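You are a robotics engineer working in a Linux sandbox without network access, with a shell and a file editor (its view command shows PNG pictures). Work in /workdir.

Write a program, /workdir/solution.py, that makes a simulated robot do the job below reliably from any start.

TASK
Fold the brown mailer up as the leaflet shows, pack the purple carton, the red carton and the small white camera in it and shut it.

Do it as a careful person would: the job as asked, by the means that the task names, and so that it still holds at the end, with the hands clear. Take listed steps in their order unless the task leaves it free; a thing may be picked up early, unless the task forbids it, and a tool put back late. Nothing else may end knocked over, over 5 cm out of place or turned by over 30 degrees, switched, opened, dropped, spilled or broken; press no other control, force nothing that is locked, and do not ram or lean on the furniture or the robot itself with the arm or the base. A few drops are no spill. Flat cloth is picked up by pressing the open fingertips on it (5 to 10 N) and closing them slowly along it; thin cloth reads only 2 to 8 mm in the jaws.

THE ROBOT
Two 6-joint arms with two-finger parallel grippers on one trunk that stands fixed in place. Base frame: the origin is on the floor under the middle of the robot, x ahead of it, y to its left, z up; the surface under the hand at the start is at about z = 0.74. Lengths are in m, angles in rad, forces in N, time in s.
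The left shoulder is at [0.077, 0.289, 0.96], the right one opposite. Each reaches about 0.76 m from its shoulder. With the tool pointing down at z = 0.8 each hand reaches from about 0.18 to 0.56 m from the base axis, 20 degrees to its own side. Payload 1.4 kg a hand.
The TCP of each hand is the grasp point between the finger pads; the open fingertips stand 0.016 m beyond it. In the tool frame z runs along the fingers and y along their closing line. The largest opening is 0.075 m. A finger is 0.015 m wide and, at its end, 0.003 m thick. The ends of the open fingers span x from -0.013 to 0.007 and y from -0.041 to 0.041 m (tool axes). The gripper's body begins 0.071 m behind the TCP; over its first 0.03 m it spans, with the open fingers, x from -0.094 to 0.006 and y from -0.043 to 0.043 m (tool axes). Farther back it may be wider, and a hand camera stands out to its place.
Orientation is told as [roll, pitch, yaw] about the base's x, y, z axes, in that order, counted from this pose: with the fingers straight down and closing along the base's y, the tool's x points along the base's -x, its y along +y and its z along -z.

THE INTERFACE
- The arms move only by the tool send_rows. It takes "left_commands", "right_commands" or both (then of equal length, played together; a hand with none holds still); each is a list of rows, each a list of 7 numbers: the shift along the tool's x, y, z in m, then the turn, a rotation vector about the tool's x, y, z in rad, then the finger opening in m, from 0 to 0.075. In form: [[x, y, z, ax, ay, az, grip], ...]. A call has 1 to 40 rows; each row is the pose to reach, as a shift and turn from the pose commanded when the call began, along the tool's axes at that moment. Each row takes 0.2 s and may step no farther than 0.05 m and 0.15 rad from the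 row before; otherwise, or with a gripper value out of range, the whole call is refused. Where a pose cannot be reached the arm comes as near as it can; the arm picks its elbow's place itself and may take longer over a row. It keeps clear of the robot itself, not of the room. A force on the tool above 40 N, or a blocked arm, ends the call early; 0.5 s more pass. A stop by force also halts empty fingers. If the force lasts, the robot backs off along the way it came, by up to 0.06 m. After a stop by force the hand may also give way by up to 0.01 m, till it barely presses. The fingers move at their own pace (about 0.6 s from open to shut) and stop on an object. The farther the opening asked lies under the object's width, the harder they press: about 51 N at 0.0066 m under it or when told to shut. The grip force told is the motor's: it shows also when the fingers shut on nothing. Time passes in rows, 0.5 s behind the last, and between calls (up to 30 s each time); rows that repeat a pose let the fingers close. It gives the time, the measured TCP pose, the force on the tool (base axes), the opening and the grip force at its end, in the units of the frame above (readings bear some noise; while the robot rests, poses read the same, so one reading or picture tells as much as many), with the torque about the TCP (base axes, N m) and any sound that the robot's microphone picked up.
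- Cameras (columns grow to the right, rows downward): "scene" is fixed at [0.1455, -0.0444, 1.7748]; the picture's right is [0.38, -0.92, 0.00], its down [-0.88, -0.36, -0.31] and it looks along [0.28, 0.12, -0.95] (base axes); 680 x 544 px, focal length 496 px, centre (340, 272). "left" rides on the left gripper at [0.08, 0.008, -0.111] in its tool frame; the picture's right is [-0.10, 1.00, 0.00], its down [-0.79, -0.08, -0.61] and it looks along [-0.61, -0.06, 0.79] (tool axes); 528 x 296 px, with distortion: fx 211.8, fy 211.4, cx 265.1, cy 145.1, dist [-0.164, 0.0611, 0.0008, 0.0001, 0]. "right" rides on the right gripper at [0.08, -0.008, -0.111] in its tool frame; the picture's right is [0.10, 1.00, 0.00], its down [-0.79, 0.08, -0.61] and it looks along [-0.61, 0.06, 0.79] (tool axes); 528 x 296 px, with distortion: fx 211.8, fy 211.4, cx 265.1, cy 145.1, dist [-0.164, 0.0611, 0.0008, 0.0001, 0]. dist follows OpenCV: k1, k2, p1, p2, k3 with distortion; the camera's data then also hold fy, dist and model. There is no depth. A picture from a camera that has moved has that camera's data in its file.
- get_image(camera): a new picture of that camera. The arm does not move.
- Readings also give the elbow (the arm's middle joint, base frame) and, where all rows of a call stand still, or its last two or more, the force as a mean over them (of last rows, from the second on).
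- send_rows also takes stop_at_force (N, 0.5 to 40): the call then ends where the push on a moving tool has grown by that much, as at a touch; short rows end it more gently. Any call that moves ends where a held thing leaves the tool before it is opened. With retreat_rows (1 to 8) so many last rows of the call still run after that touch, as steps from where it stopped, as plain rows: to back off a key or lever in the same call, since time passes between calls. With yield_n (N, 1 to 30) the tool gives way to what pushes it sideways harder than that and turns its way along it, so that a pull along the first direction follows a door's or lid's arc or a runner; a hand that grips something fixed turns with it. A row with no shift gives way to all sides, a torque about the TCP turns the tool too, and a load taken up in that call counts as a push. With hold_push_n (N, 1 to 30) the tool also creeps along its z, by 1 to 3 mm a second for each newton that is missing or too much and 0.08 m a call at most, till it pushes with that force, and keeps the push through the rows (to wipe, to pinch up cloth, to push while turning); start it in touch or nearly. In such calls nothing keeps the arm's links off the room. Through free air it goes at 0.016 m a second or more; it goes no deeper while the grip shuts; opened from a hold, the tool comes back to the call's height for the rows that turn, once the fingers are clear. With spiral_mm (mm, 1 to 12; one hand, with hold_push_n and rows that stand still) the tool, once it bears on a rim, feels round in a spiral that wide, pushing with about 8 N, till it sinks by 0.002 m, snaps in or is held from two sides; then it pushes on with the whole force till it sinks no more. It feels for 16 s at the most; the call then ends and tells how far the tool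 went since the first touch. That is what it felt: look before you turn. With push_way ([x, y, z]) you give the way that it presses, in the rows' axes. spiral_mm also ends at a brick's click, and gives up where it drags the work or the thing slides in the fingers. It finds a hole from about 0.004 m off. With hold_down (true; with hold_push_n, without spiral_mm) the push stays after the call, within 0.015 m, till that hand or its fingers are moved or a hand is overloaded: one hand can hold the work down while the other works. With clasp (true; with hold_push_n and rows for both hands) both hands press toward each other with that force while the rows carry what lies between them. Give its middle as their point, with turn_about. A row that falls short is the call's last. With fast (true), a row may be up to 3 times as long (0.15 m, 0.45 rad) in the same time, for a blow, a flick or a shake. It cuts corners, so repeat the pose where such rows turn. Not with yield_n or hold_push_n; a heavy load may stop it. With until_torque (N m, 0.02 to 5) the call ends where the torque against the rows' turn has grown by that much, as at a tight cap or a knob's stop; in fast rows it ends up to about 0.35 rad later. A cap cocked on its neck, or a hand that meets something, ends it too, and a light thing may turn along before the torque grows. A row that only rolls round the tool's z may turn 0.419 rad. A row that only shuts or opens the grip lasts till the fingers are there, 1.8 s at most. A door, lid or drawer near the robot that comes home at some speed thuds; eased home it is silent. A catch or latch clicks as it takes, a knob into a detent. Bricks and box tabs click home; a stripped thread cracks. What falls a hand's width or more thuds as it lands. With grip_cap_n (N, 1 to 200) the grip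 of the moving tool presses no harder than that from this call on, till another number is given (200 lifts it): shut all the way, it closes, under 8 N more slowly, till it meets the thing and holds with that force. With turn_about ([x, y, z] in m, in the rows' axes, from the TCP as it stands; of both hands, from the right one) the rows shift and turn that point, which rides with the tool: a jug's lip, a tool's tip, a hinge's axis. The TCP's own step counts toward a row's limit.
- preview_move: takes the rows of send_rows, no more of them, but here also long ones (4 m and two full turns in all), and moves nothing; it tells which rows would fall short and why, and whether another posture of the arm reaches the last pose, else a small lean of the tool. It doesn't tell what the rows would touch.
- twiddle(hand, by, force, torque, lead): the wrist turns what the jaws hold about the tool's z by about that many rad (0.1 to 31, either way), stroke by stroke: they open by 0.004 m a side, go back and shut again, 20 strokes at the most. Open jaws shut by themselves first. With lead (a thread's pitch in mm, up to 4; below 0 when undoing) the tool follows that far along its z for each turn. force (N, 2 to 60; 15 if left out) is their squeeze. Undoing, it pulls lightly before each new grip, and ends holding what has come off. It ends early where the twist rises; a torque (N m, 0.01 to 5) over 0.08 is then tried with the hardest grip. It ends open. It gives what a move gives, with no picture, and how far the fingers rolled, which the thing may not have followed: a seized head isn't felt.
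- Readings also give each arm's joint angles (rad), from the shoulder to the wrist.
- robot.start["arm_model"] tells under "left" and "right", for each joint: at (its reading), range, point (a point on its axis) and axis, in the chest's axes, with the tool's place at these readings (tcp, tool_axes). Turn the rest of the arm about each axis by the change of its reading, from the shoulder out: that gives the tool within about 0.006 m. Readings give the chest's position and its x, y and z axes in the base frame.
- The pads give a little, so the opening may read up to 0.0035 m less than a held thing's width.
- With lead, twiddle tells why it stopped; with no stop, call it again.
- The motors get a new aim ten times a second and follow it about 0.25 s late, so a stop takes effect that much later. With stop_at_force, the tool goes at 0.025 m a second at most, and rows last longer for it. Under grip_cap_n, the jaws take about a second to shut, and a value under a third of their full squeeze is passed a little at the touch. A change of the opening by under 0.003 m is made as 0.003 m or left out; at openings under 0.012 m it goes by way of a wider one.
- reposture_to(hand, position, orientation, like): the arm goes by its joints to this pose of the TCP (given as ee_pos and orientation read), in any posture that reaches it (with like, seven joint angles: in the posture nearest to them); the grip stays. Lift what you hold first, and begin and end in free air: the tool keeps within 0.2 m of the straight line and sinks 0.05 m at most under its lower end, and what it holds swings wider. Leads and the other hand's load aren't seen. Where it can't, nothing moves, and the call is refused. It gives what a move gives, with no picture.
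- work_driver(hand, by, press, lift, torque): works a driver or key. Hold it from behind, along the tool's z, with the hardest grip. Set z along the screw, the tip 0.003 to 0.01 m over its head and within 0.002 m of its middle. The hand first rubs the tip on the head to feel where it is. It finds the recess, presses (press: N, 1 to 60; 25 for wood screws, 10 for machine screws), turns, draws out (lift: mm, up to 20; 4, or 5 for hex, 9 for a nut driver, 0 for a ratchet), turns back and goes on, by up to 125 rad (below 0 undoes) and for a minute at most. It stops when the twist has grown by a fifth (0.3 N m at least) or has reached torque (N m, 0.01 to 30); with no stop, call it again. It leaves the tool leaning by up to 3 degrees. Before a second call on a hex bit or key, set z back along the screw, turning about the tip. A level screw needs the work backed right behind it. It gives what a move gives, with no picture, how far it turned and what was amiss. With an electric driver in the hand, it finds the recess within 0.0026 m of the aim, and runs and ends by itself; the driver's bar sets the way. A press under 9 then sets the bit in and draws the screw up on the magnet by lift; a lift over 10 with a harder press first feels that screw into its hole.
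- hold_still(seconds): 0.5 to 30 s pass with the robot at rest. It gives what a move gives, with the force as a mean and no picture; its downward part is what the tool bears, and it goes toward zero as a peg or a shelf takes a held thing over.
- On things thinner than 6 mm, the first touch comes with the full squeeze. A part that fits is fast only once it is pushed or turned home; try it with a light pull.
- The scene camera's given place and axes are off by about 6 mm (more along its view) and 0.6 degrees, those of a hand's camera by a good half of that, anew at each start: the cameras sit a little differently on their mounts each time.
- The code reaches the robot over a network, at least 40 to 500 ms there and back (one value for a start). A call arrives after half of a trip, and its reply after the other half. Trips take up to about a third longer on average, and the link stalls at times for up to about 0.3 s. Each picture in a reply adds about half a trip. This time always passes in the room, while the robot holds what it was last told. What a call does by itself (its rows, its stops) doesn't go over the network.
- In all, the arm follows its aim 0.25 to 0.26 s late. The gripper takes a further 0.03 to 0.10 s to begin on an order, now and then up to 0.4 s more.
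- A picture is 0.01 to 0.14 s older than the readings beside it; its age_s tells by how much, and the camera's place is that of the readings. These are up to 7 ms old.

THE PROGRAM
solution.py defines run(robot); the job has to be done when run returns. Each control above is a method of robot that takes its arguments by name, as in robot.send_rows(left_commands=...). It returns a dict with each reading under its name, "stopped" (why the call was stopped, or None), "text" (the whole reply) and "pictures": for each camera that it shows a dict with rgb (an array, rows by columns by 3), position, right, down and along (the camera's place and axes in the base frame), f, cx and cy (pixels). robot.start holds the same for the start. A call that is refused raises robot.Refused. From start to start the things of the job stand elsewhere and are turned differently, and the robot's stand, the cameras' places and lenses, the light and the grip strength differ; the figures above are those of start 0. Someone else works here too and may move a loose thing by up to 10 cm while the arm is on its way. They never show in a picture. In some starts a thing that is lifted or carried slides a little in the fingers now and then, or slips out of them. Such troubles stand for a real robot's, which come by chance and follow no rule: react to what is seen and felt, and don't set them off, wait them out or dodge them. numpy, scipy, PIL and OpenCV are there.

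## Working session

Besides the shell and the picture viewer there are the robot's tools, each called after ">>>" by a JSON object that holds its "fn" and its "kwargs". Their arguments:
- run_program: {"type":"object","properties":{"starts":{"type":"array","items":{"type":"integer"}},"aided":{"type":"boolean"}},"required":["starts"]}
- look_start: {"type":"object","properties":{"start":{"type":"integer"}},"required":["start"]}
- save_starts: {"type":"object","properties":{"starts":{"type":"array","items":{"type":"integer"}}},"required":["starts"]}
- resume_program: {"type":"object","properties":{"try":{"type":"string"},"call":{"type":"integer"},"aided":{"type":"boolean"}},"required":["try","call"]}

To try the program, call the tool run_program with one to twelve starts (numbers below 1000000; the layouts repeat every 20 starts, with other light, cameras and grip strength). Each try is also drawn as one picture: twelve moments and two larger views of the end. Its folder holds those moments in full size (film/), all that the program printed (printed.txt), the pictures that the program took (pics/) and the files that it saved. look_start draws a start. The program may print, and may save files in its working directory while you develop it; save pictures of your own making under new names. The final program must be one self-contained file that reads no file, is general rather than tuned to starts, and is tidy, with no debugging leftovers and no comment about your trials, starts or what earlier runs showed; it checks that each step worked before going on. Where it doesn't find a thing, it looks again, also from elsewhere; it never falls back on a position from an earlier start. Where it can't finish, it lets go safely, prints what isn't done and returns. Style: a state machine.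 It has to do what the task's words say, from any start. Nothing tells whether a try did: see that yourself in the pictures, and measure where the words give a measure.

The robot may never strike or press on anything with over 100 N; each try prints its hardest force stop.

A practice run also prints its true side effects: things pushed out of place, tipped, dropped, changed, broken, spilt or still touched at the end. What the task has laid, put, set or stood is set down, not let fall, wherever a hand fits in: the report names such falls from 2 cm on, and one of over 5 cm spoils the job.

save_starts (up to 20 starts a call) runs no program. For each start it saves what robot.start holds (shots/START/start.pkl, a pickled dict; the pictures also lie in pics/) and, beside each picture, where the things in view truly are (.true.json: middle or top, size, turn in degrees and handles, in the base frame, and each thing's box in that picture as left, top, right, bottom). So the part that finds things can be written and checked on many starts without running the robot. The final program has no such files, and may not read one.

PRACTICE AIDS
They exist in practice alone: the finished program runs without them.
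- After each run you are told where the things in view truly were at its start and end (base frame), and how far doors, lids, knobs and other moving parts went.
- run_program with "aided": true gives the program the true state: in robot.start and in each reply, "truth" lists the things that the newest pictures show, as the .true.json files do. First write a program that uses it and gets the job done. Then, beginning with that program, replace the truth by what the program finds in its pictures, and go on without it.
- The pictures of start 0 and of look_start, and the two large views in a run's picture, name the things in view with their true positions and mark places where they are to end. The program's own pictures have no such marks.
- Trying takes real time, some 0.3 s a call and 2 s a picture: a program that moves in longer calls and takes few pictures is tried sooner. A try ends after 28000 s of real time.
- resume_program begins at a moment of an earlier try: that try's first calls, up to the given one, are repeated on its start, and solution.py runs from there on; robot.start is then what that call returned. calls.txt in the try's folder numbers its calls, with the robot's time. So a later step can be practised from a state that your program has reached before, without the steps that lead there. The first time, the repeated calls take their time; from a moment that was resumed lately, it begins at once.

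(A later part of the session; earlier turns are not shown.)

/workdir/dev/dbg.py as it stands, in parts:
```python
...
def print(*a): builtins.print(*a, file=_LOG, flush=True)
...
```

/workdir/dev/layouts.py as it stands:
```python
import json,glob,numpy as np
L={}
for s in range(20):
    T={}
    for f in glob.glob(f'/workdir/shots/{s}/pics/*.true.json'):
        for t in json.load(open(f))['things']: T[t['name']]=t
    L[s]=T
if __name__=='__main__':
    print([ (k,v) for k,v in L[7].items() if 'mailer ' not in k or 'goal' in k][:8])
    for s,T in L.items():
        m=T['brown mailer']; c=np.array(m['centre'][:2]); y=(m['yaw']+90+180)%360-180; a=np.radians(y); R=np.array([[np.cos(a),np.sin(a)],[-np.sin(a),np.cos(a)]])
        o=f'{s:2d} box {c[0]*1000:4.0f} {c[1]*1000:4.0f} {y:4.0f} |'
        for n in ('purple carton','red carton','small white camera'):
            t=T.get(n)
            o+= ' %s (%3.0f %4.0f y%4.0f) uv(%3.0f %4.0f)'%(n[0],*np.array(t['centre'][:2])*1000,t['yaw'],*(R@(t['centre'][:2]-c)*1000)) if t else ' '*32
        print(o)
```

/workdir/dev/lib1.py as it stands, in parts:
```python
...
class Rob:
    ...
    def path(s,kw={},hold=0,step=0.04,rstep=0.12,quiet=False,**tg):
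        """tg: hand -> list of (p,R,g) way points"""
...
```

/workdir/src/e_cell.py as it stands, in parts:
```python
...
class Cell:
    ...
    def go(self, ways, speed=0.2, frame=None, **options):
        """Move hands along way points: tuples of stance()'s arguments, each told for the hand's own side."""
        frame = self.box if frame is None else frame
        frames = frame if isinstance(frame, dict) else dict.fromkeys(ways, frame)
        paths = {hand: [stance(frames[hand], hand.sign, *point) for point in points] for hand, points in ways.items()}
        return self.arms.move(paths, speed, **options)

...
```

View /workdir/tmp/b.png

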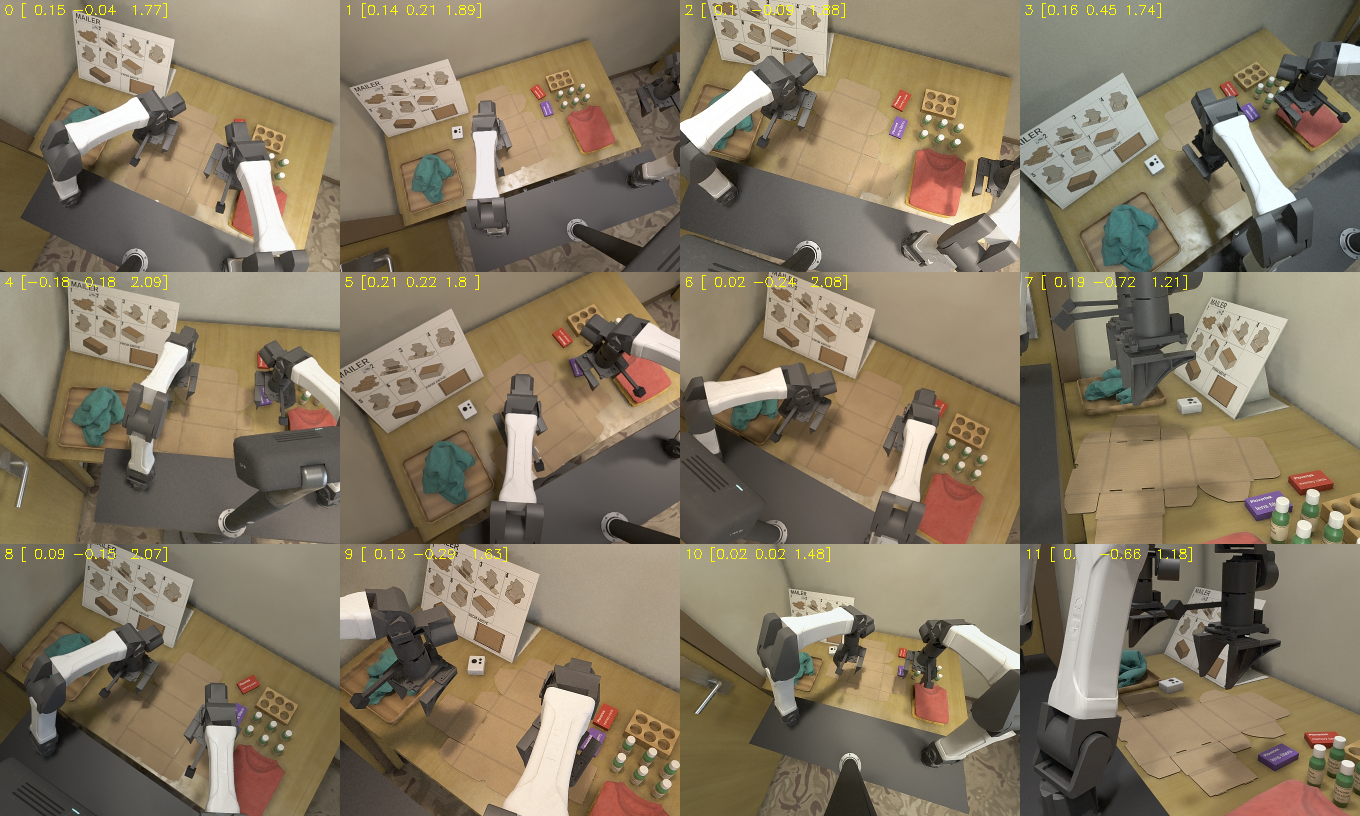

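View /workdir/tmp/a.png

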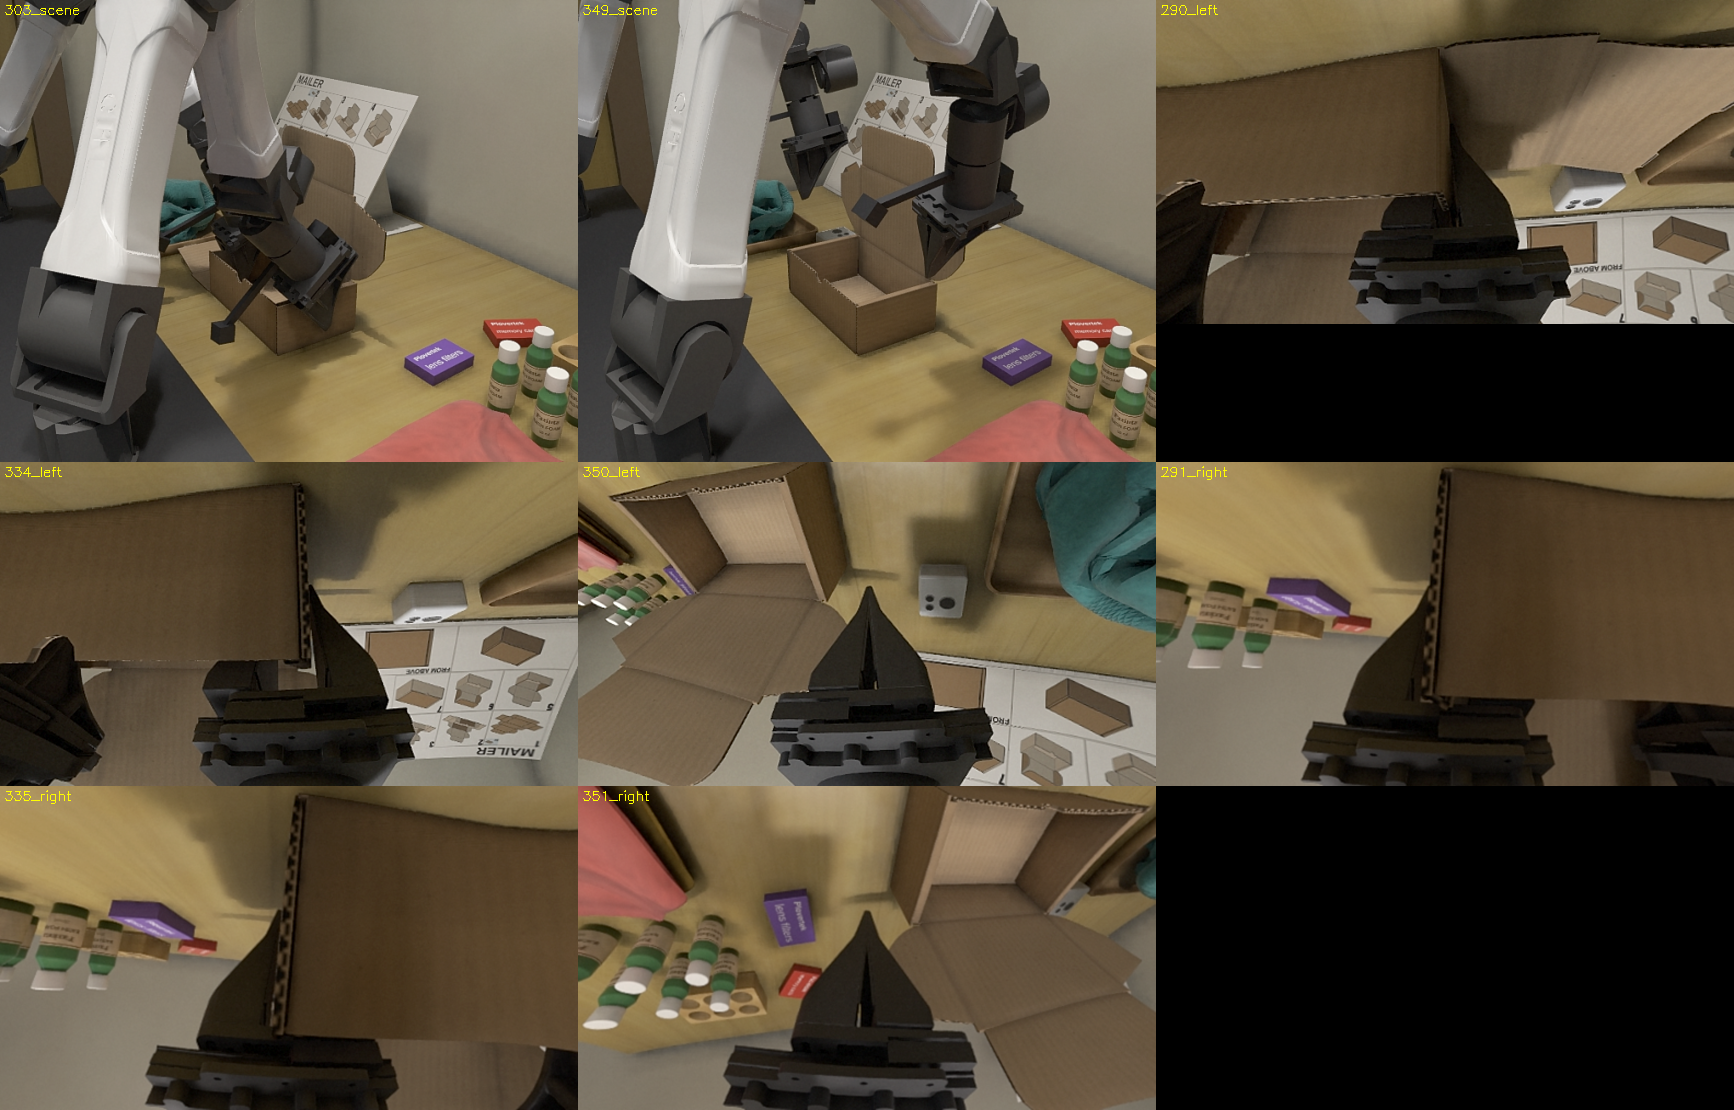

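```bash
cd /workdir
python3 - <<'EOF'
import sys; sys.path.insert(0,'dev')
from layouts import L
import numpy as np
acc={}
for s,T in L.items():
    m=T['brown mailer']; c=np.array(m['centre'][:2]); a=np.radians(m['yaw']+90); R=np.array([[np.cos(a),np.sin(a)],[-np.sin(a),np.cos(a)]])
    for n,t in T.items():
        if n.startswith('brown mailer '): acc.setdefault(n[13:],[]).append(R@(t['centre'][:2]-c)*1000)
for n,v in acc.items(): print(n,len(v),np.round(np.mean(v,0),1),end='; ')
print(); print(L[0]['brown mailer lid']); print(L[0]['small white camera'])
EOF
python3 dev/layouts.py | tail -20; sed -n 156,171p dev/rep.py
```

```text
 0 box  294   17   -2 | p (467 -181 y-108) uv(180 -192) r (598 -184 y -71) uv(311 -190) s (474  261 y -71) uv(171  250)
 1 box  402  128    4 | p (520  -95 y -90) uv(102 -231) r (621  -86 y -74) uv(204 -229) s (539  371 y-100) uv(154  233)
 2 box  278   34   -6 | p (461 -183 y -97) uv(205 -197) r (568 -168 y-104) uv(310 -171) s (470  239 y -75) uv(170  224)
 3 box  386  123   -2 | p (508  -96 y -94) uv(130 -215) r (643  -93 y -97) uv(264 -207) s (534  343 y -89) uv(140  225)
 4 box  253   78   -4 | p (454 -128 y -73) uv(215 -191) r (616 -132 y -89) uv(377 -184) s (466  305 y -89) uv(197  241)
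 5 box  325  -16    7 | p (483 -228 y-103) uv(131 -230) r (621 -241 y -83) uv(266 -259) s (533  232 y -87) uv(237  221)
 6 box  330  -51    2 | p (459 -269 y -81) uv(121 -222) r (619 -279 y -95) uv(281 -238) s (496  179 y -86) uv(174  224)
 7 box  314   -9  -14 | p (520 -245 y -90) uv(257 -179) r (638 -212 y -94) uv(363 -119) s (527  215 y -93) uv(152  269)
 8 box  334   50    0 | p (536 -157 y -86) uv(202 -207) r (661 -133 y-118) uv(327 -183) s (477  287 y -95) uv(143  237)
 9 box  437  -40    6 | p (578 -237 y -86) uv(120 -211) r (672 -231 y -88) uv(214 -215) s (602  203 y -58) uv(189  224)
10 box  421   22   -1 | p (520 -195 y -90) uv(103 -215) r (671 -187 y -92) uv(254 -205) s (561  281 y -73) uv(135  261)
11 box  369    2   -2 | p (495 -225 y -86) uv(134 -222) r (634 -232 y-119) uv(273 -225) s (483  225 y -85) uv(106  227)
12 box  276   34  -11 | p (470 -195 y -90) uv(234 -188) r (577 -168 y-112) uv(334 -141) s (454  241 y -90) uv(135  237)
13 box  321    4   -3 | p (470 -195 y -90) uv(159 -191) r (610 -164 y -67) uv(297 -153) s (448  221 y -95) uv(115  223)
14 box  259   11    2 | p (479 -221 y-106) uv(212 -240) r (624 -238 y-109) uv(356 -262) s (429  212 y -75) uv(177  195)
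15 box  322   50    7 | p (524 -128 y -77) uv(179 -201) r (654 -136 y -81) uv(307 -225) s (489  300 y -80) uv(196  228)
16 box  357   79   -1 | p (481 -140 y -76) uv(128 -217) r (599 -141 y -76) uv(246 -216) s (500  323 y -99) uv(139  246)
17 box  340   60   -9 | p (474 -170 y -87) uv(168 -206) r (587 -169 y -86) uv(280 -188) s (489  290 y-110) uv(111  250)
18 box  331   48  -13 | p (534 -193 y -85) uv(252 -189) r (655 -176 y -56) uv(366 -145) s (554  250 y-124) uv(172  247)
19 box  269   58   17 | p (475 -112 y -65) uv(147 -223) r (609 -111 y -96) uv(276 -261) s (472  323 y -99) uv(272  194)
                z = np.clip(V[tri[0], 2] - (N[0] * (xs - V[tri[0], 0]) + N[1] * (ys - V[tri[0], 1])) / N[2], V[tri, 2].min(), V[tri, 2].max()); ok = z < zb[ys, xs]
                zb[ys[ok], xs[ok]] = z[ok]; im[ys[ok], xs[ok]] = np.clip(np.array(s.col[n]) * (.8 + .45 * N @ [-.45, -.6, -.5]) + 15, 0, 255)
        e = cv2.Laplacian(np.minimum(zb, 600).astype(np.float32), cv2.CV_32F); im[e > 2.5] = 0
        return im
    def snap(s, *views, tag='', **kw):
        for v in views or ((200, 35),): im = s.draw(*v, **kw); cv2.putText(im, tag, (3, 12), 0, .45, (200, 0, 0)); s.frames.append(im)
    def save(s, cols=4):
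        if s.frames:
            fr = s.frames + [s.frames[0] * 0] * (-len(s.frames) % cols); cv2.imwrite('/workdir/tmp/a.png', np.vstack([np.hstack(fr[i:i + cols]) for i in range(0, len(fr), cols)]))
def load(*extra):
    import glob
    g = {}; os.chdir('/workdir/tmp')
    for f in sorted(glob.glob('/workdir/src/[a-y]_*.py')) + ['/workdir/dev/dbg.py'] + [f'/workdir/dev/{e}.py' for e in extra]: exec(compile(open(f).read(), f, 'exec'), g)
    g['print'] = print; g['PLAY'][:] = 0; g['Hand'].bend = lambda s, j, h: np.zeros(6); return g
def one(a):
    import io, contextlib, tracebackTraceback (most recent call last):
  File "<stdin>", line 8, in <module>
KeyError: 'centre'
```

```bash
cd /workdir && python3 - <<'EOF'
import sys; sys.path.insert(0,'dev')
from layouts import L
import numpy as np
acc={}
for s,T in L.items():
    m=T['brown mailer']; c=np.array(m['centre'][:2]); a=np.radians(m['yaw']+90); R=np.array([[np.cos(a),np.sin(a)],[-np.sin(a),np.cos(a)]])
    for n,t in T.items():
        if n.startswith('brown mailer ') and 'centre' in t: acc.setdefault(n[13:],[]).append(R@(t['centre'][:2]-c)*1000)
for n,v in acc.items(): print(n,len(v),np.round(np.mean(v,0),1),end='; ')
print(); print(L[0]['brown mailer lid']); print(L[0]['small white camera'])
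for s,T in L.items():
    y=T['brown mailer']['centre'][1]; o=[]
    for n,t in T.items():
        if 'centre' in t and not any(k in n for k in ('mailer','carton','camera')) and ('tray' in n or 'shirt' in n or 'caddy' in n or 'rack' in n): o.append('%s %d %d'%(n[-10:],t['centre'][0]*1000,(t['centre'][1]-y)*1000))
    if s<20: print(s,o[:5])
EOF
```

```text
left outer wall 19 [  0. 139.]; left back ear 14 [ 95.8 127.4]; left wall top 18 [ -0.2 177.7]; right wall top 13 [   0.2 -177.9]; right outer wall 14 [  -0.  -139.1]; right inner wall 13 [ 1.000e-01 -2.161e+02]; back wall 7 [97.1  0.2]; left front ear 14 [-95.6 127.5]; left inner wall 16 [ -0. 216.]; right back ear 9 [  95.7 -127.6]; front wall 11 [-96.7  -0.1]; right front ear 10 [ -95.6 -127.8]; left lid wing 4 [192.4 118.9]; right lid wing 3 [ 192.1 -118.9]; Traceback (most recent call last):
  File "<stdin>", line 10, in <module>
KeyError: 'brown mailer lid'
```

```bash
cd /workdir && ls && ls src dev && wc -l src/*.py && cat dev/mk.sh
```

```text
__pycache__
dev
keep
pics
runs
shots
solution.py
src
start0
tmp
dev:
dbg.py
e1.py
e10.py
e11.py
e12.py
e13.py
e14.py
e15.py
e16.py
e17.py
e18.py
e19.py
e2.py
e20.py
e21.py
e22.py
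e23.py
e24.py
e25.py
e26.py
e27.py
e28.py
e29.py
e3.py
e30.py
e31.py
e4.py
e5.py
e6.py
e7.py
e8.py
e9.py
f.sh
fitflat.py
layouts.py
lib0.py
lib1.py
mailer.py
mk.sh
mont.py
q.sh
r1.py
r2.py
r3.py
r4.py
rep.py
st.py
vis.py

src:
a_base.py
b_arms.py
c_model.py
d_calib.py
e_cell.py
f_steps.py
g_pack.py
h_lid.py
  112 src/a_base.py
  146 src/b_arms.py
   57 src/c_model.py
  195 src/d_calib.py
   85 src/e_cell.py
  327 src/f_steps.py
   94 src/g_pack.py
  101 src/h_lid.py
 1117 total
#!/bin/bash
# dev/mk.sh [-r RUNNUMBER CHECKPOINT] EXP...
cd /workdir; R=""
if [ "$1" = -r ]; then R=$(python3 -c "
import pickle,base64,glob,sys,zlib
f=glob.glob('runs/$2_*/ck_$3.pkl')[0]; b=open(f,'rb').read()
print('import base64,zlib; RESUME=pickle.loads(zlib.decompress(base64.b64decode(%r)))'%base64.b64encode(zlib.compress(b)).decode()); print('resume try',f.split('/')[1],'call',pickle.loads(b)['n'],file=sys.stderr)"); shift 3; fi
(cat src/[a-y]_*.py dev/dbg.py; echo "$R"; cat $(for e in "$@"; do echo dev/$e.py; done)) > solution.py; python3 -m py_compile solution.py
```

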